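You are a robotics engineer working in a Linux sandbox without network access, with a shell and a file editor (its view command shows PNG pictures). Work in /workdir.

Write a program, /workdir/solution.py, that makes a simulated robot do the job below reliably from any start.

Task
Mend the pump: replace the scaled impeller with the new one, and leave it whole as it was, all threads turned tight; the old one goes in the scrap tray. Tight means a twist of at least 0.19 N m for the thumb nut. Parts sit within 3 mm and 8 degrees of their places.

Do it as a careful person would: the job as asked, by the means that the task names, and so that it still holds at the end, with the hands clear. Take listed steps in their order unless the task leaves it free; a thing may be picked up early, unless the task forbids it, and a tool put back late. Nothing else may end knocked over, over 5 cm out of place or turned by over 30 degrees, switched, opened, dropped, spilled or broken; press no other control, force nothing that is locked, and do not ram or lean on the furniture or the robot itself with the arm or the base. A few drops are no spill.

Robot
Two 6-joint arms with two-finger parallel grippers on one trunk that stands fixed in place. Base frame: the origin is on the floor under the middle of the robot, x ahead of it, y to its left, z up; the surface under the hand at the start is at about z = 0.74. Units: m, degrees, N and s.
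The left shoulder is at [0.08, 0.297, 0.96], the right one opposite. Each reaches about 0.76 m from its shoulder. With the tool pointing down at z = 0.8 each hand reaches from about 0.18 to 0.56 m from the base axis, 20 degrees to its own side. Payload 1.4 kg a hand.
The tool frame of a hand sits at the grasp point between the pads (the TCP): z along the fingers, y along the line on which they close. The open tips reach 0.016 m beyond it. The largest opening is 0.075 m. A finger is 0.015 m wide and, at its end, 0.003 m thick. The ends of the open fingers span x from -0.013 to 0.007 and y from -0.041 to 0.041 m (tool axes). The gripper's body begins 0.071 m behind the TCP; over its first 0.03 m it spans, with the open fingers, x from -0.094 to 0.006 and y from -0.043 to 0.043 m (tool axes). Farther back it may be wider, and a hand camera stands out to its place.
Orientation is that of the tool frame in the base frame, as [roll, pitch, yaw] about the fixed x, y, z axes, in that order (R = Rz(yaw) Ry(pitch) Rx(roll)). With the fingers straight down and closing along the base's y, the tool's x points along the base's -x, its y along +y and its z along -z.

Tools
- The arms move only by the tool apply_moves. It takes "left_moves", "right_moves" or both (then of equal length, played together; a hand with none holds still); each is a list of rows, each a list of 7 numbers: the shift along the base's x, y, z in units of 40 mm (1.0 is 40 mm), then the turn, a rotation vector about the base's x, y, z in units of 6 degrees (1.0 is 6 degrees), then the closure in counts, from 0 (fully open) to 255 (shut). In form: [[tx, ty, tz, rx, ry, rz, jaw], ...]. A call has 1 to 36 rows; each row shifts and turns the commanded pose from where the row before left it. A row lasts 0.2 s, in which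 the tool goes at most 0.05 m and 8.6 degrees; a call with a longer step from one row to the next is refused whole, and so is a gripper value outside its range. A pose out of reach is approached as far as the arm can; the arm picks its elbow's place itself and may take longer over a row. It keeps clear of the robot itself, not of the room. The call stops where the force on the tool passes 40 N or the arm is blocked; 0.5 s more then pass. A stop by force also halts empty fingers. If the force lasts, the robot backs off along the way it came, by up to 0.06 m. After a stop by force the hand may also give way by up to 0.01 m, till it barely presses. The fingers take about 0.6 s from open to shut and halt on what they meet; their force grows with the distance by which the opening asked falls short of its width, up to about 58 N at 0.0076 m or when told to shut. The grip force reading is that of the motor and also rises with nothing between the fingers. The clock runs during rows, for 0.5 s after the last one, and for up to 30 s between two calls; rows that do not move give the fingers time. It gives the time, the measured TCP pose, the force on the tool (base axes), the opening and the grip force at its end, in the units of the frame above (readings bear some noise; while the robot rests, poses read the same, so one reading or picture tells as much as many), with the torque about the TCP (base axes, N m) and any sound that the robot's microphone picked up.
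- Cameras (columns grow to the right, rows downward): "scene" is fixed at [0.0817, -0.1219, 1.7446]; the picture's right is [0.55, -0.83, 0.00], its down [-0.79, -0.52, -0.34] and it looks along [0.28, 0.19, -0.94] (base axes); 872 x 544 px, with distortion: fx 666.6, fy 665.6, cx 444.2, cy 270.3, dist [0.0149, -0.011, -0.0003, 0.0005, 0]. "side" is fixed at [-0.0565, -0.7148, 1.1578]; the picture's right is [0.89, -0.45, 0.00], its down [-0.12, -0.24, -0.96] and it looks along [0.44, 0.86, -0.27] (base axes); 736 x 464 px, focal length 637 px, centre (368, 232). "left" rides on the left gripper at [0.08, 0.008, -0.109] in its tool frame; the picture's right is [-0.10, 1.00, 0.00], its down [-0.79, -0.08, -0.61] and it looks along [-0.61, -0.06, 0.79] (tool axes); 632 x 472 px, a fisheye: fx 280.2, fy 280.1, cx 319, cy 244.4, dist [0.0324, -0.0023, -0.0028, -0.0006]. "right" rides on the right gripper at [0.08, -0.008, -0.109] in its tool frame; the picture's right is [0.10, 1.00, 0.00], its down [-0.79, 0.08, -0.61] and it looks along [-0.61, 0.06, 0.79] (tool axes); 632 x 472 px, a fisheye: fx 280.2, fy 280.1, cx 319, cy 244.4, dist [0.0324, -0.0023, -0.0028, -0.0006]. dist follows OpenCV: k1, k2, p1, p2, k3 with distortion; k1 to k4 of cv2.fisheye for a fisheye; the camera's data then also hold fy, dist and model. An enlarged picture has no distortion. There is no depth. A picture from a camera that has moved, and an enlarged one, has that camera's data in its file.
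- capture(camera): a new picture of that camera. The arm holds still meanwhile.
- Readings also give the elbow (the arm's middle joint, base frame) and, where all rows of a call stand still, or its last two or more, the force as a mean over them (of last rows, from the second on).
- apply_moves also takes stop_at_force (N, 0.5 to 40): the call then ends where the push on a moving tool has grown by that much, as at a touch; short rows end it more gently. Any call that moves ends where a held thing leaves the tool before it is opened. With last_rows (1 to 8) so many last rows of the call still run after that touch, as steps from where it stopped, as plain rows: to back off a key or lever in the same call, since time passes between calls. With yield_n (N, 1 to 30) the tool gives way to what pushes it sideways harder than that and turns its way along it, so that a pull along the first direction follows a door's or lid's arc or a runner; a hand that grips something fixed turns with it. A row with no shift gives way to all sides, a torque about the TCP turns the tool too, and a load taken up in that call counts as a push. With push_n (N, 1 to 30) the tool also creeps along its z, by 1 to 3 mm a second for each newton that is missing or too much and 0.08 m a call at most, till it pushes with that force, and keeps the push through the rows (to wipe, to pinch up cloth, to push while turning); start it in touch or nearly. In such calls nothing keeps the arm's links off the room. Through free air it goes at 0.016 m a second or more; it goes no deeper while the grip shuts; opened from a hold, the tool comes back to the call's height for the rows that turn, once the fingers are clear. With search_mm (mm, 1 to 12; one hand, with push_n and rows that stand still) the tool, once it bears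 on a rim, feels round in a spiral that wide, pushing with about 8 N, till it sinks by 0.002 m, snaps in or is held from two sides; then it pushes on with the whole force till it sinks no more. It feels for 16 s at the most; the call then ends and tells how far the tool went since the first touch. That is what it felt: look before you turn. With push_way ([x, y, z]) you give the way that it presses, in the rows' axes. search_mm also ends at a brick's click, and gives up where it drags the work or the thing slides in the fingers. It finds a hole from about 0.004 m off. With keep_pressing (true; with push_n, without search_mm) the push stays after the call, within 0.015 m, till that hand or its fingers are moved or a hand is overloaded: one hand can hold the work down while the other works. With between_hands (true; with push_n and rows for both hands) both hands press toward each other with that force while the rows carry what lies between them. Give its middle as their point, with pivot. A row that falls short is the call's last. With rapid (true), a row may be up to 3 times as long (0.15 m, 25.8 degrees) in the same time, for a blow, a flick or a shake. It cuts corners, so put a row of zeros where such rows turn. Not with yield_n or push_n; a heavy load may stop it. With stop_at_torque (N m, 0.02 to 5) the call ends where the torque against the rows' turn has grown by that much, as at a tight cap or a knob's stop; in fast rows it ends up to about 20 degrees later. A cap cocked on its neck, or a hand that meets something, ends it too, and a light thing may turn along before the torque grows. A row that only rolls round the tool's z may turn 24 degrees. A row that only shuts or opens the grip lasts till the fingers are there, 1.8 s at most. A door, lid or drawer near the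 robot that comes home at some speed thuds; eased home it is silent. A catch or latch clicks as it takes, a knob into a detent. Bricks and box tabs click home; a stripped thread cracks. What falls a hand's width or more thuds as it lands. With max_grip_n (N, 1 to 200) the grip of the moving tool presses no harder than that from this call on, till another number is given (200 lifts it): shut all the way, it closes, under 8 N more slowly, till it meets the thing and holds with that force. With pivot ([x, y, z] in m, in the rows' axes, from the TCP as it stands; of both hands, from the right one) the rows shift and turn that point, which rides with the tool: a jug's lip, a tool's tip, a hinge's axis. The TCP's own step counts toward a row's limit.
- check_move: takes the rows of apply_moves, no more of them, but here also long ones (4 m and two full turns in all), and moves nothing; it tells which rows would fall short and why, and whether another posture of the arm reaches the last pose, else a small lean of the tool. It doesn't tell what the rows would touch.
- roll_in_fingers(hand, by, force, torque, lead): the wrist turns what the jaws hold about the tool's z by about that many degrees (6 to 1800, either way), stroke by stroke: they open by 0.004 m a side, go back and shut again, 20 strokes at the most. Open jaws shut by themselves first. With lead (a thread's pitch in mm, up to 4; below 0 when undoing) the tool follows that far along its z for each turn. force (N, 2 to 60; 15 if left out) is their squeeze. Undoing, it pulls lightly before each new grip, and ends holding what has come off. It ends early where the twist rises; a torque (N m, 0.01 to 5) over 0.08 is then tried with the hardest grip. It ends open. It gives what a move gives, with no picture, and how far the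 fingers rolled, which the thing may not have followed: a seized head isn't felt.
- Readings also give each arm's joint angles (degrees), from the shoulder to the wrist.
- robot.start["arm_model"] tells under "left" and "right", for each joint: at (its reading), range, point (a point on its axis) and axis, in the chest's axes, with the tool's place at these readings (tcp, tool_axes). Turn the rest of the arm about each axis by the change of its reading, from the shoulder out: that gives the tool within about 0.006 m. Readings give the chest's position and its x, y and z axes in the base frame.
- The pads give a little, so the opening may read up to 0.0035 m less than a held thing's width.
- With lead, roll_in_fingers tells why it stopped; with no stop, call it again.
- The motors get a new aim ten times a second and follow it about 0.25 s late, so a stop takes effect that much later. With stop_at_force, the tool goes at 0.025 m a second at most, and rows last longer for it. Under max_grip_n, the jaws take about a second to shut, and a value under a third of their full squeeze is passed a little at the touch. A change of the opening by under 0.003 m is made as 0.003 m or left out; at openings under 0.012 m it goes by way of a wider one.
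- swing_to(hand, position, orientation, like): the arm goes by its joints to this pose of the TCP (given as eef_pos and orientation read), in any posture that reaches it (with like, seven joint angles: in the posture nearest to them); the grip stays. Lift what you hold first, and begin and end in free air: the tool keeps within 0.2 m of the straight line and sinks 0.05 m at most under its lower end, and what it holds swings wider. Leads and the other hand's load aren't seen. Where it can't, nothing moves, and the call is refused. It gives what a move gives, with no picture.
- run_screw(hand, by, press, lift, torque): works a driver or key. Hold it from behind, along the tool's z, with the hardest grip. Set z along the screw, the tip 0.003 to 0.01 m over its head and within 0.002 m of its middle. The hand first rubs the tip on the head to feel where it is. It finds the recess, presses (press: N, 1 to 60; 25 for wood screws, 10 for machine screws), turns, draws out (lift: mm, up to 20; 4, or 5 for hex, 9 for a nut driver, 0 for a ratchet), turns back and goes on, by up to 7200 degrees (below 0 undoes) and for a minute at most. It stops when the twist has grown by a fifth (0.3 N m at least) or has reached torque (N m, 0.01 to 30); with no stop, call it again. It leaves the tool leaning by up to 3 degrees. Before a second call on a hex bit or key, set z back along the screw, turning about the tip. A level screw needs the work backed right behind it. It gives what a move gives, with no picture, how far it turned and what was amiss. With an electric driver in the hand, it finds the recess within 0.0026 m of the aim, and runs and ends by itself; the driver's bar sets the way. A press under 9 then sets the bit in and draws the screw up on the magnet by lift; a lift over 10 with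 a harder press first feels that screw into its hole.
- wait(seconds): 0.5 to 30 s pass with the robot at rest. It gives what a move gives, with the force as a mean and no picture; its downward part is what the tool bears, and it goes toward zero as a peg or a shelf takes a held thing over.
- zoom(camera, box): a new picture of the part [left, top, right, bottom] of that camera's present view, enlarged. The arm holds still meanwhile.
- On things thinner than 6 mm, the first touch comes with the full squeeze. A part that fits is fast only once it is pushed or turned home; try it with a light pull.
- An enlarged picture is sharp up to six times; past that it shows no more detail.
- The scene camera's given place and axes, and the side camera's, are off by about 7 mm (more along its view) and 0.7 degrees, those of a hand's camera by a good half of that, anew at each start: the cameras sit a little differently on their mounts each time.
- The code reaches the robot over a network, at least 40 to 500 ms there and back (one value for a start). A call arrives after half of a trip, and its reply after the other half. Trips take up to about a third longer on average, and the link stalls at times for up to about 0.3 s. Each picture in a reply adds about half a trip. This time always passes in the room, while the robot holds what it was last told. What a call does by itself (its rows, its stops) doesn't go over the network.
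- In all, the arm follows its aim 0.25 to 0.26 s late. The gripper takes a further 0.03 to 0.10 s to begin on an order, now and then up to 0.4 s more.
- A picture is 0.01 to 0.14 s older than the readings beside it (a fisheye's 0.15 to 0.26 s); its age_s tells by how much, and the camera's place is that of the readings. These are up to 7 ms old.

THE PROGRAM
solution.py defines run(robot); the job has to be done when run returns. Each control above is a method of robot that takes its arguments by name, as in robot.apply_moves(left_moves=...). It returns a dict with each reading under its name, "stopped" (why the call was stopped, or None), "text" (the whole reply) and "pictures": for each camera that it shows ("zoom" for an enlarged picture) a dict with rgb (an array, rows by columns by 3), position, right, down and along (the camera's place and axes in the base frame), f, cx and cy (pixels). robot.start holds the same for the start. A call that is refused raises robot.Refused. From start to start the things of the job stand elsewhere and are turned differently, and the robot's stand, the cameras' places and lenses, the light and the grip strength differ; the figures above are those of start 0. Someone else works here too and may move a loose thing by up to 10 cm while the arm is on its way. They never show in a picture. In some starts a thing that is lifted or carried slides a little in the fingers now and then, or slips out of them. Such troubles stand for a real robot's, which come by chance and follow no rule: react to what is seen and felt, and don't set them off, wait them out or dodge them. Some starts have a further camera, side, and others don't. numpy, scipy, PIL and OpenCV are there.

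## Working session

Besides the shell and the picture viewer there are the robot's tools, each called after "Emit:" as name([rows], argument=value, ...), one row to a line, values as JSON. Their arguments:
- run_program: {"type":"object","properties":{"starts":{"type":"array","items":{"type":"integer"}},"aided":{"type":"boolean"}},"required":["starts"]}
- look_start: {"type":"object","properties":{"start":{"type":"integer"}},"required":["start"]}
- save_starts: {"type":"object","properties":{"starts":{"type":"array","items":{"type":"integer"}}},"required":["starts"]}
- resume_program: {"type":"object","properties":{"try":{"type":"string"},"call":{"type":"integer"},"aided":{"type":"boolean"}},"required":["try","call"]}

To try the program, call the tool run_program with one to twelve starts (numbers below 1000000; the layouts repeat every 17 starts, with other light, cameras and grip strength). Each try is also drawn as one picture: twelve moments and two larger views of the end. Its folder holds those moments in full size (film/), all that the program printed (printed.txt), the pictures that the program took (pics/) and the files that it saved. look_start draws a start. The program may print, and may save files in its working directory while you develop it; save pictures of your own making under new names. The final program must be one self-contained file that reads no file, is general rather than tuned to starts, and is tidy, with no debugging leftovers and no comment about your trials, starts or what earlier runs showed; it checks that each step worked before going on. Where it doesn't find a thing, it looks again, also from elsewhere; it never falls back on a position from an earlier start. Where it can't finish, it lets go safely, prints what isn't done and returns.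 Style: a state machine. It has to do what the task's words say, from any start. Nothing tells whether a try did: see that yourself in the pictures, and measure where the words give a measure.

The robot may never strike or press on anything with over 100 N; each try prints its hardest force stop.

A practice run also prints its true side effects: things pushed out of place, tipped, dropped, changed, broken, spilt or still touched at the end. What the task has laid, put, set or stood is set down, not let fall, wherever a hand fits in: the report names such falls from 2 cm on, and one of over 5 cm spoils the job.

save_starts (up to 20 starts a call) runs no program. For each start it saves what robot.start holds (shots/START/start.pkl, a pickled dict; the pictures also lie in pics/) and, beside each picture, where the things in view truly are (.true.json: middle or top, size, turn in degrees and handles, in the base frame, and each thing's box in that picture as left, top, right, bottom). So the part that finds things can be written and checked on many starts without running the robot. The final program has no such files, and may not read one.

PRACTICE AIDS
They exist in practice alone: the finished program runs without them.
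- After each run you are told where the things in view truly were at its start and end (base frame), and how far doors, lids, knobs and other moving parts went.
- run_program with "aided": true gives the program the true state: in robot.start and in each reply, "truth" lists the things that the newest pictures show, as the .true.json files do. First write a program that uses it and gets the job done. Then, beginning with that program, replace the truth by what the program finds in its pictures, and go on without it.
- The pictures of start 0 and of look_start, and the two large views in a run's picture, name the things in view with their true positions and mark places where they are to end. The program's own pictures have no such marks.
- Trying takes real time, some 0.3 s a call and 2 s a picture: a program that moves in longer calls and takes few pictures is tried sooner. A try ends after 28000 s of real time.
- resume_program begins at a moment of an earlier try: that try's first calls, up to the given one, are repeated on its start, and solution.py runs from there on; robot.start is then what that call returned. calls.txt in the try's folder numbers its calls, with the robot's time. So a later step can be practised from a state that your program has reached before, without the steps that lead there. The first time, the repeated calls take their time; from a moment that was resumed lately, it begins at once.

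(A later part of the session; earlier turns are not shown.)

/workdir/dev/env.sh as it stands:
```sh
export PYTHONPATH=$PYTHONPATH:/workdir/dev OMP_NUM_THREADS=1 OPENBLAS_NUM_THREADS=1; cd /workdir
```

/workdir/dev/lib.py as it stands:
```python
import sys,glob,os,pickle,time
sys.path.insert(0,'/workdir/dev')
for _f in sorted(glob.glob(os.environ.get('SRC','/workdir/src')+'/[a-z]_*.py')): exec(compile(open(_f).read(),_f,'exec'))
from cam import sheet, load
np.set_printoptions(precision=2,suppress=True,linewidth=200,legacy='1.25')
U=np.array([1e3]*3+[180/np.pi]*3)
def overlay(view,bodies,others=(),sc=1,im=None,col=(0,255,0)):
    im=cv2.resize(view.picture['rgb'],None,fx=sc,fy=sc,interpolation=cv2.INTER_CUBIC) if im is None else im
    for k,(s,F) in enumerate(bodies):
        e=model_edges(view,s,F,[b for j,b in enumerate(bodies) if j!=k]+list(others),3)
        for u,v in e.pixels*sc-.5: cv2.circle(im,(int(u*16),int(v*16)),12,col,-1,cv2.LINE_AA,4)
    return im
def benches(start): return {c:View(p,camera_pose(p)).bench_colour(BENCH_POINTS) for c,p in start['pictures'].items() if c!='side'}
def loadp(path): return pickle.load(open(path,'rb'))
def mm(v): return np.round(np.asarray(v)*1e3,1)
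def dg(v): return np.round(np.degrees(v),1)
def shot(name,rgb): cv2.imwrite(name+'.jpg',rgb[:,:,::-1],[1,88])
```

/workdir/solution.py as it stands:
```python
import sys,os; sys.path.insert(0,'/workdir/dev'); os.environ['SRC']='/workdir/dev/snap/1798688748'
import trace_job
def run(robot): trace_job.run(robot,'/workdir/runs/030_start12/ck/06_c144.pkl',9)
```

```bash
cd /workdir; sed -n 1,290p src/g_hand.py
```

```text
# ---------------------------------------------------------------- cameras and hands

BENCH_POINTS = grid((0.39, 0, BENCH_HEIGHT), (0.17, 0.4), 0.012)
PUMP_TOP = 142 * MM
HOVER = 45 * MM
RUNNING_GRIP, FULL_GRIP = 40, 200                       # N
SNUG, TIGHT, WELL_TIGHT = 0.1, 0.22, 0.29               # N m beyond the wrist's friction


class Camera:
    """A camera of the robot. Its frame is given in the pump's frame."""

    def __init__(self, robot, name):
        self.robot, self.name = robot, name
        self.picture = robot.start["pictures"][name]
        self.frame = camera_pose(self.picture)
        self.bench = View(self.picture, self.frame).bench_colour(BENCH_POINTS)

    def view(self, picture):
        return View(picture, self.frame, self.bench)

    def overview(self):
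        return self.view(self.robot.capture(camera=self.name)["pictures"][self.name])

    def look(self, centre, radius):
        box = View(self.picture, self.frame).box_round(centre, radius)
        return self.view(self.robot.zoom(camera=self.name, box=box)["pictures"]["zoom"])

    def body(self):
        return []


class HandCamera(Camera):
    def __init__(self, hand):
        self.hand = hand
        super().__init__(hand.robot, hand.name)
        self.stated_mount = self.mount

    @property
    def frame(self):
        return self.hand.tool @ self.mount

    @frame.setter
    def frame(self, frame):
        self.mount = inverse(self.hand.chain.forward(self.hand.motors)[0]) @ frame

    def overview(self):
        self.hand.settle()
        return super().overview()

    def look(self, centre, radius):
        self.hand.settle()
        return super().look(centre, radius)

    def view(self, picture):
        """The arm may have crept on since its last reading; the picture's data tell where to."""
        hand = self.hand
        motors = solve(hand.chain.forward, camera_pose(picture) @ inverse(self.stated_mount), hand.motors)
        if motors is not None:
            hand.motors = motors
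            hand.put_link(hand.link)
        return super().view(picture)

    def body(self):
        hand = self.hand
        return gripper(hand.tool, hand.width) + ([(hand.part.solids, hand.carried)] if hand.part else [])

    def find_mount(self):
        """Learns from the outline of the fingers, open and nearly shut, how the camera sits on the hand."""
        views, widths = [], []
        for width in (WIDEST, 22 * MM):
            self.hand.set_jaw(width)
            view = self.look(apply(self.hand.tool, (-0.008, 0, -0.002)), 50 * MM)
            views.append(View(view.picture, self.mount, self.bench))
            widths.append(self.hand.width)
        fit = locate_fingers(views, widths)
        if fit.score > 0.6:
            self.mount = inverse(fit.frame) @ self.mount
        return fit.score > 0.6


class Hand(Arm):
    """An arm with its gripper and camera, and what they can do with a part."""

    def __init__(self, robot, name, world):
        super().__init__(robot, name)
        self.world, self.side = world, 1 if name == "left" else -1
        self.camera = HandCamera(self)
        self.part = self.hold = self.grip = None
        self.parked = self.calibrated = False
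        self.drift, self.idle_twists = np.zeros(3), [0.1]
        self.attempt, self.mishaps = None, []

    @property
    def carried(self):
        return self.tool @ self.hold

    # ------------------------------------------------------------ getting about

    def station(self, x, y, z, yaw, pitch):
        """A tool pose that is given in the base frame for the left hand, and mirrored for the right."""
        tip = np.array([x, self.side * y, BENCH_HEIGHT + z])
        return self.calibration.base @ hand_pose(tip, self.side * yaw * DEG, pitch * DEG)

    def raised(self, tool, hanging=0.0):
        """The pose, high enough to pass over the pump with a part that hangs so far below the fingertips."""
        bench = apply(self.calibration.base, Z * BENCH_HEIGHT)[2]
        return shifted(tool, Z * max(0, bench + PUMP_TOP + 20 * MM + hanging - tip_of(tool)[2]))

    def ascent(self, here, top):
        """A path straight up. Where the arm's reach demands it, the hand turns to an easier pose on the way."""
        tip = tip_of(top)
        easy = difference(hand_pose(tip, self.bearing(tip), 40 * DEG), top)[3:]
        for share in (0, 0.25, 0.5, 0.75, 1):
            end = nudged(top @ pose(TIP), np.r_[0, 0, 0, share * easy]) @ pose(-TIP)
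            if share == 1 or self.reach(end, self.aim) is not None:
                return self.route(between(here, end, 35 * MM))

    def go(self, tool, width=None):
        """Goes up, across and down to a pose."""
        here, hanging = self.tool, 5 * MM
        if self.part:
            hanging = max(tip_of(end)[2] - self.part.shape.bottom(end @ self.hold) for end in (here, tool))
        path = self.ascent(here, self.raised(here, hanging))
        over = self.raised(tool, hanging)
        arrival = self.reach(over)
        if arrival is None:
            raise Trouble("a pose is out of reach")
        path += self.crossing(path[-1], arrival)
        if norm(over[:3, 3] - tool[:3, 3]) > MM:
            path += self.route(between(over, tool, 30 * MM), arrival)
        self.jaw, self.parked = self.jaw if width is None else jaw_for(width), False
        self.follow(path)

    def park(self):
        if not self.parked:
            self.go(self.station(0.25, 0.5, 0.24, 45, 10))
            self.parked = True

    def awkwardness(self, tools):
        """A quick lower bound of strain, for one pose or an array of them."""
        tips = tip_of(tools)
        grounded = (tools[..., 2, :3] @ BODY_CORNERS.T).min(axis=-1) + tools[..., 2, 3] < 12 * MM
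        return np.where(grounded, np.inf, ((pitch_of(tools) - 15 * DEG) / (20 * DEG)) ** 2
                        + (wrap(facing(tools) - self.bearing(tips)) / (70 * DEG)) ** 2
                        + (np.maximum(0, norm((tips - self.shoulder)[..., :2]) - 0.44) / 0.07) ** 2)

    def strain(self, tool, part, grip, frame):
        """How hard it is to bring the fingers to a pose at a part in that frame; infinite where it cannot be done."""
        fingers, body = apply(tool, finger_points(grip.opening)), apply(tool, BODY_POINTS)
        angles = self.reach(tool)
        over = None if angles is None else self.reach(self.raised(tool, tip_of(tool)[2] - part.shape.bottom(frame)), angles)
        if over is None:
            return np.inf
        bodies, rises = self.world.bodies([part]), Z * np.array([0, 25, 50])[:, None, None] * MM
        clear = min(gaps(bodies, (fingers + rises).reshape(-1, 3)).min(),
                    gaps(bodies, (body + rises).reshape(-1, 3)).min() - 8 * MM)
        if clear < MM:
            return np.inf
        points = np.vstack([fingers, body])
        clutter = (self.world.bench.look_up(self.world.bench.height, points) - points[:, 2]).max()
        eye = apply(tool, self.camera.mount[:3, 3]) + Z * HOVER
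        sights = apply(frame, part.shape.corners[::7]) - eye
        hidden = np.mean(cast(bodies, eye, unit(sights))[0] < norm(sights) - 30 * MM)
        passage = np.vstack([fingers + Z * rise * MM for rise in (8, 16, 28)])
        snags = gaps([(part.solids, frame)], passage).min() < 0.6 * MM
        mishaps = sum(norm(difference(tool, other) / np.repeat([15 * MM, 25 * DEG], 3)) < 1 for other in self.mishaps)
        return (self.awkwardness(tool) + 60 * snags + 3 * mishaps + 12 * hidden + max(0, clutter) / (4 * MM)
                + (max(0, 45 * DEG - min(angles[2], over[2])) / (12 * DEG)) ** 2
                + (max(0, 8 * MM - clear) / (3 * MM)) ** 2 + (min(0, fingers[:, 2].min()) / MM) ** 2)

    def righting(self, part, grip, frame):
        """What it will cost to take a part that lies so from the side, as is needed for turning it upright."""
        toward = np.arctan2(frame[1, 2], frame[0, 2])
        tools = [grip.tool(frame, toward, -35 * DEG), grip.tool(frame, toward + np.pi, 42 * DEG)]
        return min(25, *(self.strain(tool, part, grip, frame) for tool in tools)) / 2

    def ranked(self, part, hold, goals):
        """The likeliest of the goals for a part that is held so: lower bound of the cost, penalty and frame."""
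        frames, penalties = map(np.concatenate, zip(*(some.held_so(part.shape, hold) for some in goals)))
        bounds = penalties + self.awkwardness(frames @ inverse(hold))
        return [(bounds[k], penalties[k], frames[k].copy()) for k in np.argsort(bounds)[:200]]

    def best_goal(self, part, grip, hold, goals, limit=np.inf):
        """The cheapest goal under limit for a part that is held so, and its cost."""
        best = None
        for bound, penalty, goal in self.ranked(part, hold, goals):
            if bound >= limit - (best is not None):
                break
            cost = penalty + self.strain(goal @ inverse(hold), part, grip, goal)
            if cost < limit and lean(goal) > 65 * DEG:
                cost += self.righting(part, grip, goal)
            if cost < limit:
                best, limit = goal, cost
        return best, limit

    # ------------------------------------------------------------ seeing

    def try_sight(self):
        """Learns from a picture of the pump where the hand truly is."""
        solids, riders = self.world.landmark()
        doubt, play = self.calibration.doubt(self.angles)
        view = self.camera.look(Z * 80 * MM, 85 * MM + np.sqrt(np.trace(doubt[:3, :3])))
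        for widening in (3, 15):
            fit = locate(view, solids, np.eye(4), widening * doubt, self.camera.body(), self.tool[:3, 3], riders)
            if fit.score > 0.65 and fit.points > 120:
                tool = inverse(fit.frame) @ self.tool
                miss = difference(tool, self.calibration.model(self.angles, self.slack)[0])
                self.put_link(self.link + PLAY * play @ np.linalg.solve(doubt, miss))
                self.calibration.learn(self.angles, self.slack, tool, fit.information)
                return True
        return False

    def sight(self):
        if not (self.try_sight() or self.try_sight()):
            raise Trouble(f"the {self.name} camera does not make out the pump")

    def calibrate(self):
        """Finds the camera's seat on the hand, and sights the pump from several sides."""
        for x, y, yaw in ((0.30, 0.14, -70), (0.30, 0.22, -50), (0.33, 0.05, -90)):
            self.go(self.station(x, y, 0.17, yaw, 10))
            if self.camera.find_mount():
                break
        bearing, sightings = self.bearing(np.zeros(3)), 0
        for distance, yaw, height in ((70, -20, 200), (50, 40, 190), (40, -50, 180), (90, 0, 220), (60, 20, 230)):
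            way = turn(Z * (bearing + self.side * yaw * DEG / 2)) @ X
            tool = hand_pose((Z * height - way * distance) * MM, bearing + self.side * yaw * DEG, 20 * DEG)
            if sightings < 3 and self.reach(tool) is not None:
                self.go(tool, 60 * MM)
                sightings += self.try_sight()
        if sightings < 2:
            raise Trouble(f"the {self.name} camera does not make out the pump")
        self.calibrated = True

    def spot(self, part):
        """Looks for a part where it is thought to be, and then all round there."""
        view = self.camera.look(part.middle, part.shape.radius + 18 * MM)
        others = self.world.bodies([part]) + self.camera.body()
        if part.mounted:
            spread = np.r_[1 * MM, 1 * MM, 2 * MM, 1 * DEG, 1 * DEG, 2 * DEG]
            guesses = [shifted(part.frame, Z * max(0, part.seat[2, 3] - part.frame[2, 3]))] + heights_on_seat(part)
        else:
            tilt = 0.7 * DEG if lean(part.frame) < 3 * DEG else 5 * DEG
            spread, guesses = np.r_[4 * MM, 4 * MM, 2 * MM, tilt, tilt, 5 * DEG], [part.frame]
        fit = Fit(None)
        for guess in guesses:
            if fit.score < SURE:
                fit = max(fit, refine(view, part, guess, spread, others), key=MERIT)
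        if fit.score < SURE and not (part.mounted and fit.score > FITS) and part.shape.grips:
            fit = max(fit, identify(view, part, part.middle, 16 * MM, self.world, self.camera.body(), 5), key=MERIT)
        if fit.score < part.shape.fits:
            part.frame = None
            raise Trouble(f"the {part.name} is not where it was")
        if part.mounted and part.shape is NUT and norm((fit.frame - part.seat)[:2, 3]) < 1.5 * MM:
            fit.frame[2, 3] = min(fit.frame[2, 3], NUT_ON_THREAD)
        part.frame = part.last_seen = fit.frame

    def check_hold(self):
        """Measures how the part sits in the fingers."""
        part = self.part
        view = self.camera.look(apply(self.carried, Z * part.shape.height / 2), part.shape.radius + 18 * MM)
        fingers, spread = gripper(self.tool, self.width), np.repeat([1.5 * MM, 2 * DEG], 3)
        fit = refine(view, part, self.carried, spread, fingers)
        if fit.score < SURE:
            fit = max(fit, refine(view, part, self.carried, 5 * spread, fingers), key=MERIT)
        if fit.score < 0.6:
            raise Trouble(f"the {part.name} cannot be made out in the fingers")
        self.hold = inverse(self.tool) @ fit.frame

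    def is_bare(self, goal):
        """Whether the bench under a goal looks free. What is in the way goes into the bench's map."""
        radius = self.part.shape.radius + 10 * MM
        centre = apply(goal, self.part.shape.balance) * (1, 1, 0)
        view = self.camera.look(centre, radius + 10 * MM)
        points = grid(centre, radius, 3 * MM)
        points = points[norm(points - centre) < radius]
        bodies = self.camera.body() + self.world.bodies()
        hidden = [np.isfinite(cast(bodies, view.eye, unit(points + shift - view.eye))[0])
                  for shift in np.c_[around(4) * 6 * MM, np.zeros(4)]]
        pixels = view.project(points)
        taken = (~np.any(hidden, axis=0) & view.contains(pixels)
                 & (sample(view.share("white") + view.share("brass") + view.share("red"), pixels) > 0.6))
        if taken.sum() >= 8:
            self.world.bench.block(points[taken])
        return taken.sum() < 8

    # ------------------------------------------------------------ handling

    def holds(self, grip):
```

```bash
cd /workdir; sed -n 291,530p src/g_hand.py
```

```text
        return abs(self.width + 1.2 * MM - grip.width) < 3.5 * MM

    def take_hold(self, part, grip):
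        """Notes that the shut fingers have the part, which they have centred between them."""
        self.hold = inverse(self.tool) @ part.frame
        self.hold[1, 3] -= apply(self.hold, Z * grip.height)[1]
        self.part, self.grip, part.holder = part, grip, self

    def let_go(self):
        """Opens the fingers, notes where the part is left, and gives that part."""
        part = self.part
        part.frame = part.last_seen = self.carried
        self.part = part.holder = None
        self.set_jaw(self.grip.opening)
        return part

    def look_back(self, part):
        """Rises from a part and checks how it was left."""
        self.follow(self.ascent(self.tool, shifted(self.tool, Z * HOVER)))
        if part.mounted:
            self.sight()
        self.spot(part)

    def pick(self, part, grip, tool):
        """Closes the fingers on a part. Gives False if it lies otherwise than was planned for."""
        axis, self.attempt = part.frame[:3, 2], tool
        self.go(shifted(tool, Z * HOVER), grip.opening)
        if part.mounted:
            self.sight()
        self.spot(part)
        changes = [difference(option, tool) for option in grip.tools(part.frame, part.floor)]
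        change = min(changes, key=lambda change: norm(change[3:]), default=np.ones(6))
        if norm(change[:3]) > 8 * MM or max(norm(change[3:]), norm(part.frame[:3, 2] - axis)) > 12 * DEG:
            return False
        tool = nudged(tool, change)
        self.move(shifted(tool, Z * 12 * MM))
        for _ in range(3):
            self.move(tool)
            miss = tip_of(tool) - tip_of(self.tool)
            if norm(miss) < 2 * MM:
                break
        self.set_jaw(0, max_grip_n=FULL_GRIP)
        if not self.holds(grip):
            part.frame = None
            raise Trouble(f"the fingers did not close on the {part.name}")
        self.take_hold(part, grip)
        return True

    def carry(self, frame, free=True, step=25 * MM):
        self.move(frame @ inverse(self.hold), free, step)

    def set_down(self, goal):
        """Lowers the part until it stops following the arm, and lets go."""
        self.carry(shifted(goal, Z * 8 * MM))
        for depth in (3 * MM, 6 * MM, 9 * MM):
            self.carry(shifted(goal, -Z * depth), free=False, step=5 * MM)
            if self.carried[2, 3] > goal[2, 3] - depth + 2 * MM:
                break
        self.look_back(self.let_go())

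    def comes_along(self):
        """Tells by a light pull whether the part in the fingers is free."""
        start = self.tool
        for pull, rise in ((12 * MM, 3 * MM), (22 * MM, 9 * MM)):
            self.move(shifted(start, Z * pull), free=False, step=6 * MM)
            if self.tool[2, 3] < start[2, 3] + rise:
                return False
        return True

    def heave(self, forces, guided):
        """Bears on the part with one force after another. That the arm may count as blocked does no harm."""
        with suppress(Trouble):
            self.send([self.aim + self.bias + self.lead_for(force, guided) for force in forces], rapid=True)
        if not self.holds(self.grip):
            raise Trouble(f"the {self.part.name} has left the fingers")

    def pull_off(self):
        """Draws the part off its shaft with short tugs of growing strength, and a light pull between them."""
        start = tip_of(self.tool)[2]
        for force in (14, 17, 20, 23, 26, 29, 31, 33, 35, 37, 39, 39, 39, 39):
            self.heave(10 + (force - 10) * np.array([0.5, 1, 1, 0.4, 0]), 0.15)
            self.aim = self.angles.copy()
            if tip_of(self.tool)[2] > start + 27 * MM:
                return
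        self.send([self.aim + self.bias])
        raise Trouble("the impeller does not come off its shaft")

    def press(self, goal, force):
        """Pushes the part straight down toward its goal and eases off, until that takes it no farther."""
        for _ in range(5):
            height, self.aim = self.carried[2, 3], self.route([goal @ inverse(self.hold)])[0]
            self.heave(-force * np.array([0.1, 0.25, 0.4, 0.6, 0.8, 1, 1, 0.7, 0.4, 0.1, 0]), 0.4)
            if self.carried[2, 3] > height - MM:
                break
        self.way = np.zeros(6)

    def insert(self, goal):
        """Brings the part onto its stud or shaft. Each try aims a little elsewhere, since depth is hard to judge."""
        part, axes = self.part, turn(Z * facing(self.tool))
        for ahead, aside in ((-0.5, 0), (-1.4, 0), (0.5, 0), (-0.8, 0.8), (-0.8, -0.8)):
            mouth = shifted(goal, Z * (part.entry - goal[2, 3]) + axes @ (ahead, aside, 0) * MM)
            self.carry(shifted(mouth, Z * 18 * MM))
            self.carry(shifted(mouth, Z * 8 * MM))
            self.sight()
            self.check_hold()
            miss = difference(self.carried, mouth)
            in_line = norm(miss[:2]) < 6 * MM and miss[2] < 16 * MM and lean(self.carried) < 3 * DEG
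            if in_line and self.steer_down(mouth):
                return
        raise Trouble(f"the {part.name} does not go on")

    def steer_down(self, mouth):
        """Lowers the part by sight. If it lands on the end of the stud or shaft, it is slid on to the hole."""
        part = self.part
        lever = STUD_Y * MM if part is self.world.housing else 5 * MM * bool(part.shape.period)
        leads = [0.8 * DEG] + [0.4 * DEG] * 4
        for _ in range(10):
            lowering = self.align(self.hold[:3, 3], mouth[:3, 3], facing(mouth @ inverse(self.hold)), lever)
            height = self.carried[2, 3] - part.entry
            step = lowering * (1 - 2 * MM / height) if height > 4 * MM else max(lowering, 0) + leads.pop(0)
            self.send([self.ordered + np.eye(6)[1] * step])
            self.aim = self.angles.copy()
            self.sight()
            if part.is_on(self.carried) or not leads:
                break
        return part.is_on(self.carried)

    # ------------------------------------------------------------ thumb nuts

    def sweep(self, nut, pitch):
        """The widest range of yaws through which the hand can turn a nut, and at whose end it can lift it."""
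        grip, bearing = nut.shape.grips[0], self.bearing(nut.seat[:3, 3])
        ends = []
        for way in (-1, 1):
            angles, end = None, bearing
            for yaw in bearing + way * np.arange(0, 86, 8.5) * DEG:
                tool = grip.tool(nut.frame, yaw, pitch)
                angles = self.reach(tool, angles)
                if angles is None or angles[2] < 22 * DEG or self.chain.room(angles) < 6 * DEG:
                    break
                if way > 0 and self.reach(shifted(tool, Z * 36 * MM), angles) is None:
                    break
                end = yaw
            ends.append(end)
        return ends

    def on_nut(self, nut, yaw, pitch, rise=0.0):
        """The tool's pose for turning a nut."""
        return nut.shape.grips[0].tool(pose(np.r_[nut.seat[:2, 3], nut.frame[2, 3] + rise]), yaw, pitch)

    def arc(self, nut, pitch, end, step, rise=0.0):
        """Orders that swing the hand about a nut's stud to the yaw end."""
        start = facing(self.tool)
        count = int(abs(end - start) / step) + 1
        return self.orders_for(self.route([
            shifted(self.on_nut(nut, start + share * (end - start), pitch, rise * share), self.drift)
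            for share in np.arange(1, count + 1) / count]))

    def swing(self, nut, pitch, yaw):
        """Opens the fingers and swings them round a nut. What they miss it by is allowed for from then on."""
        self.jaw, start = jaw_for(nut.shape.grips[0].opening), facing(self.tool)
        self.send([self.ordered] + self.arc(nut, pitch, yaw, 20 * DEG), rapid=True)
        if abs(yaw - start) > 15 * DEG:
            self.idle_twists.append(abs(self.twist))
        target = self.on_nut(nut, yaw, pitch)
        miss = tip_of(target) - tip_of(self.tool)
        self.drift = np.clip(self.drift + 0.6 * miss, -6 * MM, 6 * MM)
        if norm(miss) > 3 * MM:
            self.move(shifted(target, self.drift), free=False)

    def grip_nut(self, nut, orders, **options):
        """Shuts the fingers on a nut and turns it along the orders."""
        self.jaw, start = jaw_for(0), facing(self.tool)
        self.send([self.ordered] + orders, **options)
        if not self.holds(nut.shape.grips[0]):
            nut.frame = None
            raise Trouble("the fingers did not keep hold of the thumb nut")
        height = nut.frame[2, 3] + (facing(self.tool) - start) / (2 * np.pi) * THREAD_PITCH
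        nut.frame = shifted(nut.frame, Z * (np.clip(height, nut.seat[2, 3], NUT_ON_THREAD) - nut.frame[2, 3]))

    def stroke(self, nut, pitch, first, last, push=0.0, **options):
        """Swings to the yaw first, grips the nut and turns it to the yaw last."""
        self.swing(nut, pitch, first)
        orders = self.arc(nut, pitch, last, 17 * DEG, (last - first) / (2 * np.pi) * THREAD_PITCH)
        self.grip_nut(nut, [order + self.lead_for(-push) for order in orders], rapid=True, **options)

    def approach_nut(self, nut, pitch, yaw):
        self.go(self.on_nut(nut, yaw, pitch, 25 * MM), nut.shape.grips[0].opening)
        self.sight()
        self.spot(nut)
        if not nut.mounted:
            raise Trouble("the thumb nut is not on its stud")
        self.move(self.on_nut(nut, yaw, pitch))
        self.drift = np.zeros(3)

    def unscrew(self, nut, pitch, low, high):
        """Turns a nut up its thread until a light pull takes it along."""
        self.approach_nut(nut, pitch, (low + high) / 2)
        for count in range(1, int(12 * 2 * np.pi / (high - low))):
            self.stroke(nut, pitch, low, high, max_grip_n=FULL_GRIP)
            if nut.frame[2, 3] > NUT_ON_THREAD - 1.5 * MM:
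                self.take_hold(nut, nut.shape.grips[0])
                if self.comes_along():
                    return
                self.part = nut.holder = None
            if count % 5 == 0:
                self.spot(nut)
        raise Trouble("the thumb nut does not come off")

    @property
    def net_twist(self):
        return self.twist - np.median(self.idle_twists)

    def wring(self, nut, pitch, yaw):
        """Turns a nut on in small steps for as long as it resists. Tells whether it has got tight."""
        self.swing(nut, pitch, yaw + 20 * DEG)
        for count in range(1, 11):
            self.grip_nut(nut, self.arc(nut, pitch, yaw + (20 - 5 * count) * DEG, 8 * DEG), max_grip_n=FULL_GRIP)
            if self.net_twist > WELL_TIGHT or (count >= 3 and self.net_twist < SNUG / 2):
                break
        return self.net_twist > TIGHT

    def screw_down(self, nut, pitch, low, high):
        """Turns a nut down its thread until it is tight."""
        middle = (low + high) / 2
        self.approach_nut(nut, pitch, middle)
        resists = nut.seated
        for count in range(1, int(12 * 2 * np.pi / (high - low))):
            if resists and self.wring(nut, pitch, middle):
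                self.swing(nut, pitch, facing(self.tool))
                return self.look_back(nut)
            push = 3 * (nut.frame[2, 3] > NUT_ON_THREAD - 1.2 * MM)
            self.stroke(nut, pitch, high, low, push, max_grip_n=RUNNING_GRIP, stop_at_torque=SNUG)
            resists = self.reply["stopped"] or self.net_twist > SNUG
            if count % 5 == 0:
                self.spot(nut)
        raise Trouble("the thumb nut does not get tight")
```

```bash
cd /workdir; cat src/h_job.py
```

```text
# ---------------------------------------------------------------- the job

YAWS = np.arange(24) * 15 * DEG


class State(Enum):
    FIND_PUMP = auto()
    FIND_PARTS = auto()
    CALIBRATE = auto()
    UNSCREW_NUT = auto()
    LIFT_HOUSING = auto()
    SCRAP_OLD = auto()
    FIT_NEW = auto()
    FIT_HOUSING = auto()
    START_NUT = auto()
    TIGHTEN_NUT = auto()
    INSPECT = auto()
    RECOVER = auto()
    DONE = auto()


class Job:
    """The state machine. Which state comes next follows from where the parts are."""

    RELAY = 7.0     # the cost of putting a part down on the way, to take it anew
    PATIENCE = 70   # how many steps may be spent in all
    TRIES = {State.FIND_PUMP: 3, State.FIND_PARTS: 3}   # how often a state may fail, if not ten times

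    def __init__(self, robot):
        self.robot, self.world = robot, World()
        self.scene = Camera(robot, "scene")
        self.hands = [Hand(robot, name, self.world) for name in ("left", "right")]
        self.active = None
        self.pump_found = self.retried = self.inspected = False
        self.tight = []
        self.state, self.steps, self.failures = State.FIND_PUMP, 0, Counter()
        self.handlers = {
            State.FIND_PUMP: self.find_pump, State.FIND_PARTS: self.find_parts, State.CALIBRATE: self.calibrate,
            State.UNSCREW_NUT: self.unscrew_nut, State.LIFT_HOUSING: self.lift_housing,
            State.SCRAP_OLD: self.scrap_old, State.FIT_NEW: self.fit_new, State.FIT_HOUSING: self.fit_housing,
            State.START_NUT: self.start_nut, State.TIGHTEN_NUT: self.tighten_nut,
            State.INSPECT: self.inspect, State.RECOVER: self.recover}

    def run(self):
        while self.state is not State.DONE and self.steps < self.PATIENCE:
            self.step()
        self.finish()

    def step(self):
        self.steps += 1
        try:
            self.handlers[self.state]()
            self.state = self.next_state()
        except (Trouble, self.robot.Refused) as trouble:
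            print(f"{self.state.name}: {trouble}")
            self.failures[self.state] += 1
            self.state = State.RECOVER if self.failures[self.state] < self.TRIES.get(self.state, 10) else State.DONE

    def next_state(self):
        world = self.world
        if not self.pump_found:
            return State.FIND_PUMP
        if any(part.frame is None for part in world.parts):
            return State.FIND_PARTS
        if not all(hand.calibrated for hand in self.hands):
            return State.CALIBRATE
        if not (world.new.seated and world.scrapped):
            if not world.new.seated and any(nut.mounted or nut.holder for nut in world.nuts):
                return State.UNSCREW_NUT
            if not world.new.seated and (world.housing.mounted or world.housing.holder):
                return State.LIFT_HOUSING
            return State.FIT_NEW if world.scrapped or world.new.holder else State.SCRAP_OLD
        if not world.housing.seated:
            return State.FIT_HOUSING
        if self.loose_nuts() and not any(nut.holder for nut in world.nuts):
            return State.TIGHTEN_NUT
        if not all(nut.mounted for nut in world.nuts):
            return State.START_NUT
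        return State.DONE if self.inspected else State.INSPECT

    def loose_nuts(self):
        return [nut for nut in self.world.nuts if nut.mounted and nut not in self.tight]

    # ------------------------------------------------------------ looking round

    def use(self, hand):
        """Makes a hand the one that works, with the other out of its way."""
        for other in self.hands:
            if other is not hand:
                other.park()
        self.active = hand
        if self.pump_found and not hand.calibrated and not hand.part:
            hand.calibrate()
        return hand

    def calibrate(self):
        for hand in self.hands:
            self.use(hand)

    def cameras(self):
        """The scene camera with both arms out of its view, and then the hands' cameras from several places."""
        for hand in self.hands:
            hand.park()
        yield self.scene
        for place in ((0.27, 0.12, 0.2, -25, 5), (0.30, 0.28, 0.2, 10, 15), (0.40, 0.18, 0.2, -80, 10)):
            for hand in self.hands:
                if not hand.part:
                    self.use(hand).go(hand.station(*place), WIDEST)
                    yield hand.camera

    def find_pump(self):
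        places = grid((0.42, 0, BENCH_HEIGHT), (0.2, 0.35), 12 * MM)
        spread = np.r_[8 * MM, 8 * MM, 6 * MM, 0.7 * DEG, 0.7 * DEG, 8 * DEG]
        for camera in self.cameras():
            guesses = search(camera.overview(), WHOLE_PUMP, turns_of(np.eye(4), 2 * np.pi, 20 * DEG),
                             places, 12 * MM, camera.body())[:4]
            if not guesses:
                continue
            view = camera.look(guesses[0][:3, 3] + Z * 70 * MM, 130 * MM)
            fit = max((locate(view, WHOLE_PUMP, guess, spread, camera.body()) for guess in guesses), key=MERIT)
            if fit.score > FITS:
                base = inverse(upright(np.r_[fit.frame[:2, 3], BENCH_HEIGHT], heading(fit.frame)))
                self.scene.frame = (inverse(fit.frame) if camera is self.scene else base) @ self.scene.frame
                self.world.base = self.hands[0].calibration.base = self.hands[1].calibration.base = base
                self.pump_found = True
                return
        raise Trouble("the pump is not to be seen")

    def find_parts(self):
        """Looks for every part whose place is not known, and maps the bench."""
        world = self.world
        for camera in self.cameras():
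            view = camera.overview()
            for part in world.parts:
                if part.frame is None:
                    self.find(part, camera, view)
            if camera is self.scene:
                world.bench = BenchMap(view, world.bodies())
            if all(part.frame is not None for part in world.parts):
                return
        raise Trouble("a part is not to be seen")

    def find(self, part, camera, view):
        world, shape = self.world, part.shape
        step = max(4 * MM, shape.radius / 6)
        places = world.surface(grid((-0.06, 0, 0), (0.26, 0.45), step), part)
        others = world.bodies([part]) + camera.body()
        places = places[~world.hides_another(part, places + shape.balance, view.eye)]
        guesses = search(view, part.solids, shape.turns(np.eye(4), 2 * step), places, step, others, count=4)
        guesses = apart(guesses, 20 * MM)[:4] + ([] if part.last_seen is None else [part.last_seen])
        best = Fit(None)
        for guess in guesses:
            if best.score < SURE:
                centre, radius = guess[:3, 3], 10 * MM + shape.radius / 2
                close = camera.look(centre + Z * shape.height / 2, shape.radius + 2 * radius)
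                best = max(best, identify(close, part, centre, radius, world, camera.body()), key=MERIT)
        if best.score > shape.fits:
            part.frame = part.last_seen = best.frame

    # ------------------------------------------------------------ moving parts

    def goals_on_bench(self, part, penalty=0.0):
        spots = self.world.spots(part)
        return Goals([upright(spot, yaw) for spot in spots for yaw in YAWS],
                     np.repeat(penalty + 0.3 * np.arange(len(spots)), len(YAWS)), loose=True)

    def goals_in_tray(self):
        return Goals([self.world.tray.frame @ upright(Z * TRAY_FLOOR * MM, yaw) for yaw in YAWS], loose=True)

    @staticmethod
    def goals_on_seat(part):
        return Goals([part.seat @ upright((0, 0, 0), yaw)
                      for yaw in np.arange(0, 2 * np.pi - 0.01, part.shape.period or 15 * DEG)])

    def plan_grip(self, part, goals):
        """The hand, the grip and the tool's pose that serve best for one of a part's goals."""
        options = []
        for grip in part.shape.grips[:1 if part.mounted else None]:
            for tool in grip.tools(part.frame, part.floor):
                for hand in self.hands:
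                    extra, hold = grip.penalty + 0.5 * (hand is not self.active), inverse(tool) @ part.frame
                    if hand.awkwardness(tool) < 30:
                        onward = hand.ranked(part, hold, goals)[0][0]
                        options.append((extra + hand.awkwardness(tool) + onward, extra, onward, hand, grip, tool))
        best, limit, tried = None, 120.0, 0
        for bound, extra, onward, hand, grip, tool in sorted(options, key=lambda option: option[0]):
            if bound >= limit - 1 or (best and tried > 30):
                break
            cost = extra + hand.strain(tool, part, grip, part.frame) if grip.has_room(part, tool) else np.inf
            if cost + onward < limit - 1:
                goal, rest = hand.best_goal(part, grip, inverse(tool) @ part.frame, goals, limit - cost)
                tried += 1
                if goal is not None:
                    best, limit = (hand, grip, tool), cost + rest
        if best is None:
            part.frame = None
            raise Trouble(f"there is no way to take the {part.name}")
        return best

    def take(self, part, *goals):
        """Picks a part up, unless it is held already, and gives the hand."""
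        for _ in range(5):
            if part.holder:
                return part.holder
            hand, grip, tool = self.plan_grip(part, goals)
            self.use(hand).pick(part, grip, tool)
        raise Trouble(f"the {part.name} does not stay where it is seen")

    def bring(self, part, *goals):
        """Carries a part to just above the best of its goals. Gives the hand and that goal."""
        hand = self.take(part, *goals)
        if part.shape.grips is IMPELLER_GRIPS and part.is_on(hand.carried):
            hand.pull_off()
        goal = hand.best_goal(part, hand.grip, hand.hold, goals)[0]
        if goal is None:
            raise Trouble(f"there is no place to which to bring the {part.name}")
        height = part.entry + 20 * MM if self.on_seat(part, goal) else goal[2, 3] + HOVER
        hand.attempt = goal @ inverse(hand.hold)
        hand.go(shifted(hand.attempt, Z * (height - goal[2, 3])))
        hand.check_hold()
        return hand, goal

    @staticmethod
    def on_seat(part, goal):
        return norm(goal[:3, 3] - part.seat[:3, 3]) < MM

    @staticmethod
    def set_aside(hand, goal):
        if hand.is_bare(goal):
            hand.set_down(goal)

    def fit(self, part, force):
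        """Puts a part on its stud or shaft and pushes it down, unless it must first be put down on the way."""
        if part.mounted:
            goal = part.seat @ upright((0, 0, 0), heading(part.frame) - part.yaw_miss(part.frame))
            hand = self.take(part, Goals(goal))
        else:
            hand, goal = self.bring(part, self.goals_on_seat(part), self.relay(part))
            if not self.on_seat(part, goal):
                self.set_aside(hand, goal)
                return
            hand.sight()
            hand.insert(goal)
        if part in self.world.nuts:
            goal = shifted(goal, Z * (NUT_ON_THREAD - goal[2, 3]))
        if part is self.world.housing:
            hand.carry(goal, free=False, step=4 * MM)
        hand.press(goal, force)
        hand.look_back(hand.let_go())

    def relay(self, part):
        return self.goals_on_bench(part, self.RELAY + 0.1 * self.steps)

    def plan_strokes(self, nut):
        """The hand, its pitch and the range of yaws that serve best for turning a nut."""
        options = []
        for hand in self.hands:
            for pitch in np.array([15, 20, 25, 30]) * DEG:
                low, high = hand.sweep(nut, pitch)
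                if high - low > 60 * DEG:
                    cost = hand.strain(hand.on_nut(nut, (low + high) / 2, pitch), nut, nut.shape.grips[0], nut.frame)
                    cost += (np.pi - high + low) / (25 * DEG) + 0.5 * (hand is not self.active)
                    options.append((cost, hand, pitch, low, high))
        if not options:
            raise Trouble("a thumb nut is out of reach")
        return min(options, key=lambda option: option[0])[1:]

    # ------------------------------------------------------------ the states

    def unscrew_nut(self):
        nut = max(self.world.nuts, key=lambda nut: (bool(nut.holder), nut.mounted))
        if nut.mounted:
            hand, *strokes = self.plan_strokes(nut)
            self.use(hand).unscrew(nut, *strokes)
        self.set_aside(*self.bring(nut, self.goals_on_bench(nut)))

    def lift_housing(self):
        housing = self.world.housing
        goals = self.goals_on_bench(housing)
        hand = self.take(housing, goals)
        if housing.is_on(hand.carried) and not hand.comes_along():
            for nut in self.world.nuts:
                nut.frame = None
            raise Trouble("the housing is still held down")
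        self.set_aside(*self.bring(housing, goals))

    def scrap_old(self):
        old, tray = self.world.old, self.world.tray
        hand, goal = self.bring(old, self.goals_in_tray(), self.relay(old))
        if norm((goal - tray.frame)[:2, 3]) > 20 * MM:
            self.set_aside(hand, goal)
            return
        before = tray.frame
        hand.spot(tray)
        if norm((tray.frame - before)[:2, 3]) < 15 * MM:
            hand.set_down(shifted(goal, (tray.frame - before)[:3, 3]))

    def fit_new(self):
        self.fit(self.world.new, 30)

    def fit_housing(self):
        self.fit(self.world.housing, 18)

    def start_nut(self):
        nut = max(self.world.nuts, key=lambda nut: (bool(nut.holder), not nut.mounted))
        self.tight = [other for other in self.tight if other is not nut]
        self.fit(nut, 5)

    def tighten_nut(self):
        """A nut that is tight short of its seat comes off again. The first nut is tried anew after the second."""
        nut = self.loose_nuts()[0]
        hand, *strokes = self.plan_strokes(nut)
        self.use(hand).screw_down(nut, *strokes)
        if nut.frame[2, 3] > nut.seat[2, 3] + 3 * MM:
            hand.unscrew(nut, *strokes)
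            return
        self.tight.append(nut)
        if len(self.tight) == 2 and not self.retried:
            self.tight, self.retried = [nut], True

    def inspect(self):
        """Has the tray and the old impeller found anew, now that the hands are done."""
        self.world.old.frame = self.world.tray.frame = None
        self.inspected = True

    def recover(self):
        """Sorts out what the hand has after a trouble."""
        hand = self.active
        if hand is None or hand.parked:
            return
        if hand.attempt is not None:
            hand.mishaps.append(hand.attempt)
        part, hand.attempt = hand.part, None
        if part and not hand.holds(hand.grip):
            part.last_seen, part.frame = hand.carried, None
            hand.part = part.holder = None
        if not hand.part:
            hand.set_jaw(max(hand.width + 12 * MM, 35 * MM), max_grip_n=FULL_GRIP)
        elif part.is_on(hand.carried):
            if part is self.world.housing:
                with suppress(Trouble):
                    hand.carry(part.seat, free=False, step=4 * MM)
            hand.look_back(hand.let_go())

    def finish(self):
        """Puts down what is still held, takes the hands away and tells what is not done."""
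        for hand in self.hands:
            for _ in range(4):
                try:
                    self.active = hand
                    self.recover()
                    if hand.part:
                        self.set_aside(*self.bring(hand.part, self.goals_on_bench(hand.part)))
                    if not hand.part:
                        hand.park()
                        break
                except (Trouble, self.robot.Refused) as trouble:
                    print(f"Clearing up: {trouble}")
        world = self.world
        for done, what in ((world.scrapped, "the scaled impeller is not in the scrap tray"),
                           (world.new.seated, "the new impeller is not on its shaft"),
                           (world.housing.seated, "the housing is not in its place"),
                           (len(self.tight) == 2, "the thumb nuts are not both tight")):
            if not done:
                print(f"Not done: {what}.")


def run(robot):
    Job(robot).run()
```

```bash
cd /workdir; cat dev/trace_job.py; cat dev/build.py; cat dev/st.sh
```

```text
"""Runs the job with logging (dev.txt), overlays (ov/) and checkpoints (ck/STEP_cCALL.pkl)."""
import lib, io, functools, traceback
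from lib import *
class Tap:
    def __init__(s,robot): s.r=robot; s.start=robot.start; s.calls=0; s.log=[]; s.Refused=robot.Refused; s.t=0
    def __getstate__(s): return dict(start=s.start,calls=s.calls,log=[],t=s.t)
    def __setstate__(s,d): s.__dict__.update(d)
    def attach(s,robot): s.r=robot; s.Refused=robot.Refused
    def __getattr__(s,name):
        if name.startswith('_') or name=='r': raise AttributeError(name)
        def call(**kw):
            rep=getattr(s.r,name)(**kw); s.calls+=1; s.t=rep.get('t',s.t)
            s.log.append((s.calls,name,kw,{k:v for k,v in rep.items() if k!='pictures'}))
            if rep.get('truth'): LAST['truth']=rep['truth']
            if rep.get('stopped') or rep.get('heard'): log('   !!',rep.get('stopped'),rep.get('heard'))
            return rep
        return call
CONST={n:getattr(lib,n) for n in ('NUT','HOUSING','OLD_IMPELLER','NEW_IMPELLER','STAND','TRAY','IMPELLER_GRIPS')}
CONST.update({n+'.solids':c.solids for n,c in list(CONST.items()) if isinstance(c,Shape)})
CONST.update({f'{n}.g{k}':g for n,c in list(CONST.items()) if isinstance(c,Shape) for k,g in enumerate(c.grips)})
class P(pickle.Pickler):
    def persistent_id(s,o): return next((n for n,c in CONST.items() if c is o),None)
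class Un(pickle.Unpickler):
    def persistent_load(s,n): return CONST[n]
def restore(path): return Un(open(path,'rb')).load()
LOG=None; TAP=None; LAST={}
def log(*a):
    if LOG: print(f'c{TAP.calls} t{TAP.t:.0f}',*a,file=LOG,flush=True)
def fr(F): return 'None' if F is None else f'{mm(F[:3,3])} lean {dg(lean(F))} yaw {dg(heading(F))}'
def truth(part,F):
    """true place of the thing nearest to F, in the pump frame"""
    L=[x for x in LAST.get('truth',[]) if 'centre' in x and x['name'].split()[-1]==part.name.split()[-1] and (part.name==x['name'] or 'impeller' not in part.name)]
    if not L: return ''
    o=LAST.setdefault('origin',None)
    if o is None:
        c=next((x['centre'] for x in TAP.start.get('truth',[]) if x['name']=='scaled impeller'),None)
        if c is None: return ''
        o=LAST['origin']=np.array([c[0],c[1],.74])
    ref=np.zeros(3) if F is None else F[:3,3]
    x=min(L,key=lambda x:norm(x['centre']-o-ref)); c=x['centre']-o
    return f" TRUE {mm(np.r_[c[:2],x['foot_top_z'][0]-.74])} tilt {x.get('tilt')} yaw {x['yaw']+90}"
def hs(h): return f"tip {mm(tip_of(h.tool))} yaw {dg(facing(h.tool))} p {dg(pitch_of(h.tool))} w {mm(h.width)} F {np.round(h.reply[h.name+'_force'],0)}"
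def after(owner,name,report):
    f=getattr(owner,name)
    @functools.wraps(f)
    def g(*a,**k):
        pre=(a[0].tool if isinstance(a[0],Arm) else None); t0=time.process_time()
        try: r=f(*a,**k)
        except Trouble as e:
            if name in('spot','check_hold','pick','insert'): report(pre,'TROUBLE',*a,**k)
            raise
        LAST['cpu']=time.process_time()-t0; report(pre,r,*a,**k); return r
    setattr(owner,name,g)
def picture(tag):
    best=LAST.pop('best',None)
    if best and LOG:
        v,s,f,o=best
        try: shot(f'ov/{TAP.calls:04d}_{tag}',overlay(v,[(s,f.frame)],o))
        except Exception: pass
        return f'score {f.score:.2f} n {f.points:.0f}'
    return ''
def on_locate(pre,f,view,solids,guess,spread,others=(),*a,**k):
    b=LAST.get('best')
    if b is None or b[0] is not view or f.merit>b[2].merit: LAST['best']=(view,solids,f,others)
def install():
    after(lib,'locate',on_locate)
    after(lib,'locate_fingers',lambda pre,f,*a:log('  fingers',round(f.score,2),mm(f.frame[:3,3])))
    after(Hand,'try_sight',lambda pre,r,h:log('  sight',h.name[0],r,picture('sight'),np.round(difference(h.tool@pose(TIP),pre@pose(TIP))*U,1)))
    after(Hand,'spot',lambda pre,r,h,p:log('  spot',p.name,r or '',picture('spot'),fr(p.frame),truth(p,p.frame)))
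    after(Hand,'check_hold',lambda pre,r,h:log('  hold',r if isinstance(r,str) else '',picture('hold'),fr(h.carried),'rel',mm(apply(h.hold,Z*h.grip.height)),truth(h.part,h.carried)))
    after(Hand,'is_bare',lambda pre,r,h,g:log('  bare',r,mm(g[:2,3])))
    after(Hand,'pick',lambda pre,r,h,p,g,t:log('  pick',h.name[0],p.name,r,hs(h),'plan',mm(tip_of(t))))
    after(Hand,'align',lambda pre,r,h,*a:log('  align',fr(h.carried),truth(h.part,h.carried)))
    after(Hand,'insert',lambda pre,r,h,g:log('  insert',r or '',fr(h.carried),hs(h)))
    after(Hand,'comes_along',lambda pre,r,h:log('  along',r,mm(h.tool[2,3]-pre[2,3])))
    after(Hand,'steer_down',lambda pre,r,h,m:log('  steered',r,fr(h.carried),truth(h.part,h.carried)))
    after(Hand,'press',lambda pre,r,h,g,f:log('  press',fr(h.carried),hs(h)))
    after(Hand,'pull_off',lambda pre,r,h:log('  pulled',fr(h.carried),hs(h)))
    after(Hand,'let_go',lambda pre,r,h:log('  let_go',fr(pre@h.hold),hs(h)))
    after(Hand,'grip_nut',lambda pre,r,h,n,o,**k:log('  stroke' if k.get('rapid') else '  wring',h.name[0],f'z {mm(n.frame[2,3])} tz {h.twist} net {h.net_twist:.2f} drift {mm(h.drift)}',hs(h)))
    after(Job,'plan_grip',lambda pre,r,j,p,g:log('  plan',r[0].name[0],f"grip {p.shape.grips.index(r[1])} yaw {dg(facing(r[2]))} p {dg(pitch_of(r[2]))} cpu {LAST['cpu']:.1f}"))
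    after(Job,'bring',lambda pre,r,j,p,*g:log('  goal',fr(r[1]),f"yaw {dg(facing(r[0].tool))} p {dg(pitch_of(r[0].tool))}"))
    after(Job,'plan_strokes',lambda pre,r,j,n:log('  strokes',r[0].name,dg(np.array(r[1:])),f"cpu {LAST['cpu']:.1f}"))
    after(Job,'find',lambda pre,r,j,p,c,v:log('  find',p.name,c.name,picture('find'),fr(p.frame),truth(p,p.frame),f"cpu {LAST['cpu']:.1f}"))
    after(Job,'find_pump',lambda pre,r,j:log('  pump',picture('pump'),fr(inverse(j.hands[0].calibration.base))))
def run(real,ck=None,until=None):
    global LOG,TAP
    os.makedirs('ov',exist_ok=True); os.makedirs('ck',exist_ok=True); LOG=open('dev.txt','a'); install()
    if ck:
        job=restore(ck); TAP=job.robot; TAP.attach(real); job.world.base=job.hands[0].calibration.base
        for h in job.hands: h.__dict__.setdefault('attempt',None); h.__dict__.setdefault('mishaps',[]); h.__dict__.setdefault('moving',True)
    else: TAP=Tap(real); job=Job(TAP)
    step=Job.step; fail0=sum(job.failures.values())
    class Halt(Exception): pass
    def traced(j):
        P(open(f'ck/{j.steps:02d}_c{TAP.calls}.pkl','wb')).dump(j)
        if until is not None and j.steps>=until or sum(j.failures.values())>=int(os.environ.get('MAXFAIL',7))+fail0: raise Halt
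        log(f'STEP {j.steps}',j.state.name,f'cpu {time.process_time():.0f}'); step(j)
    Job.step=traced
    lib.print=lambda *a:log("PRINT",*a)
    try: job.run(); log('END',job.state.name,f'cpu {time.process_time():.0f}')
    except Halt: pass
    except Exception: log(traceback.format_exc()); raise
    finally: pickle.dump(TAP.log,open('calls.pkl','wb'))
"""build.py final -> solution.py from src;  build.py dev [checkpoint] [until] -> traced stub"""
import sys,glob
if sys.argv[1]=='final':
    open('/workdir/solution.py','w').write('\n'.join(open(f).read() for f in sorted(glob.glob('/workdir/src/[a-z]_*.py'))))
else:
    import time,os,shutil
    snap=f'/workdir/dev/snap/{int(time.time())}'; os.makedirs(snap)
    for f in glob.glob('/workdir/src/[a-z]_*.py'): shutil.copy(f,snap)
    ck=repr(sys.argv[2]) if len(sys.argv)>2 and sys.argv[2]!='-' else None; until=sys.argv[3] if len(sys.argv)>3 else 'None'
    open('/workdir/solution.py','w').write(f"import sys,os; sys.path.insert(0,'/workdir/dev'); os.environ['SRC']='{snap}'\nimport trace_job\ndef run(robot): trace_job.run(robot,{ck},{until})\n")
#!/bin/bash
# st.sh run... : troubles on one line
for r in "$@"; do echo -n "$r: "; grep -E "PRINT|!!|Error|END|insert TROUBLE" /workdir/runs/$r/dev.txt | grep -v "PRINT.*stopped in\|torque against\|torque grew" | sed 's/; the commanded pose is now the measured one//; s/ t[0-9]* */ /; s/PRINT //; s/stopped in row [0-9]* //; s/ None//; s/the //g; s/ hand)//; s/(readings.*//' | cut -c1-70 | awk '{printf "%s | ", $0} END {print ""}' | cut -c1-${W:-900}; done
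```

```bash
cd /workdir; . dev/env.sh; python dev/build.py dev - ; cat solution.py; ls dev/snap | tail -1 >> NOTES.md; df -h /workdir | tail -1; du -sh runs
```

```text
import sys,os; sys.path.insert(0,'/workdir/dev'); os.environ['SRC']='/workdir/dev/snap/1798689019'
import trace_job
def run(robot): trace_job.run(robot,None,None)
/dev/vda        252G   11G   71G  13% /
8.8G	runs
```

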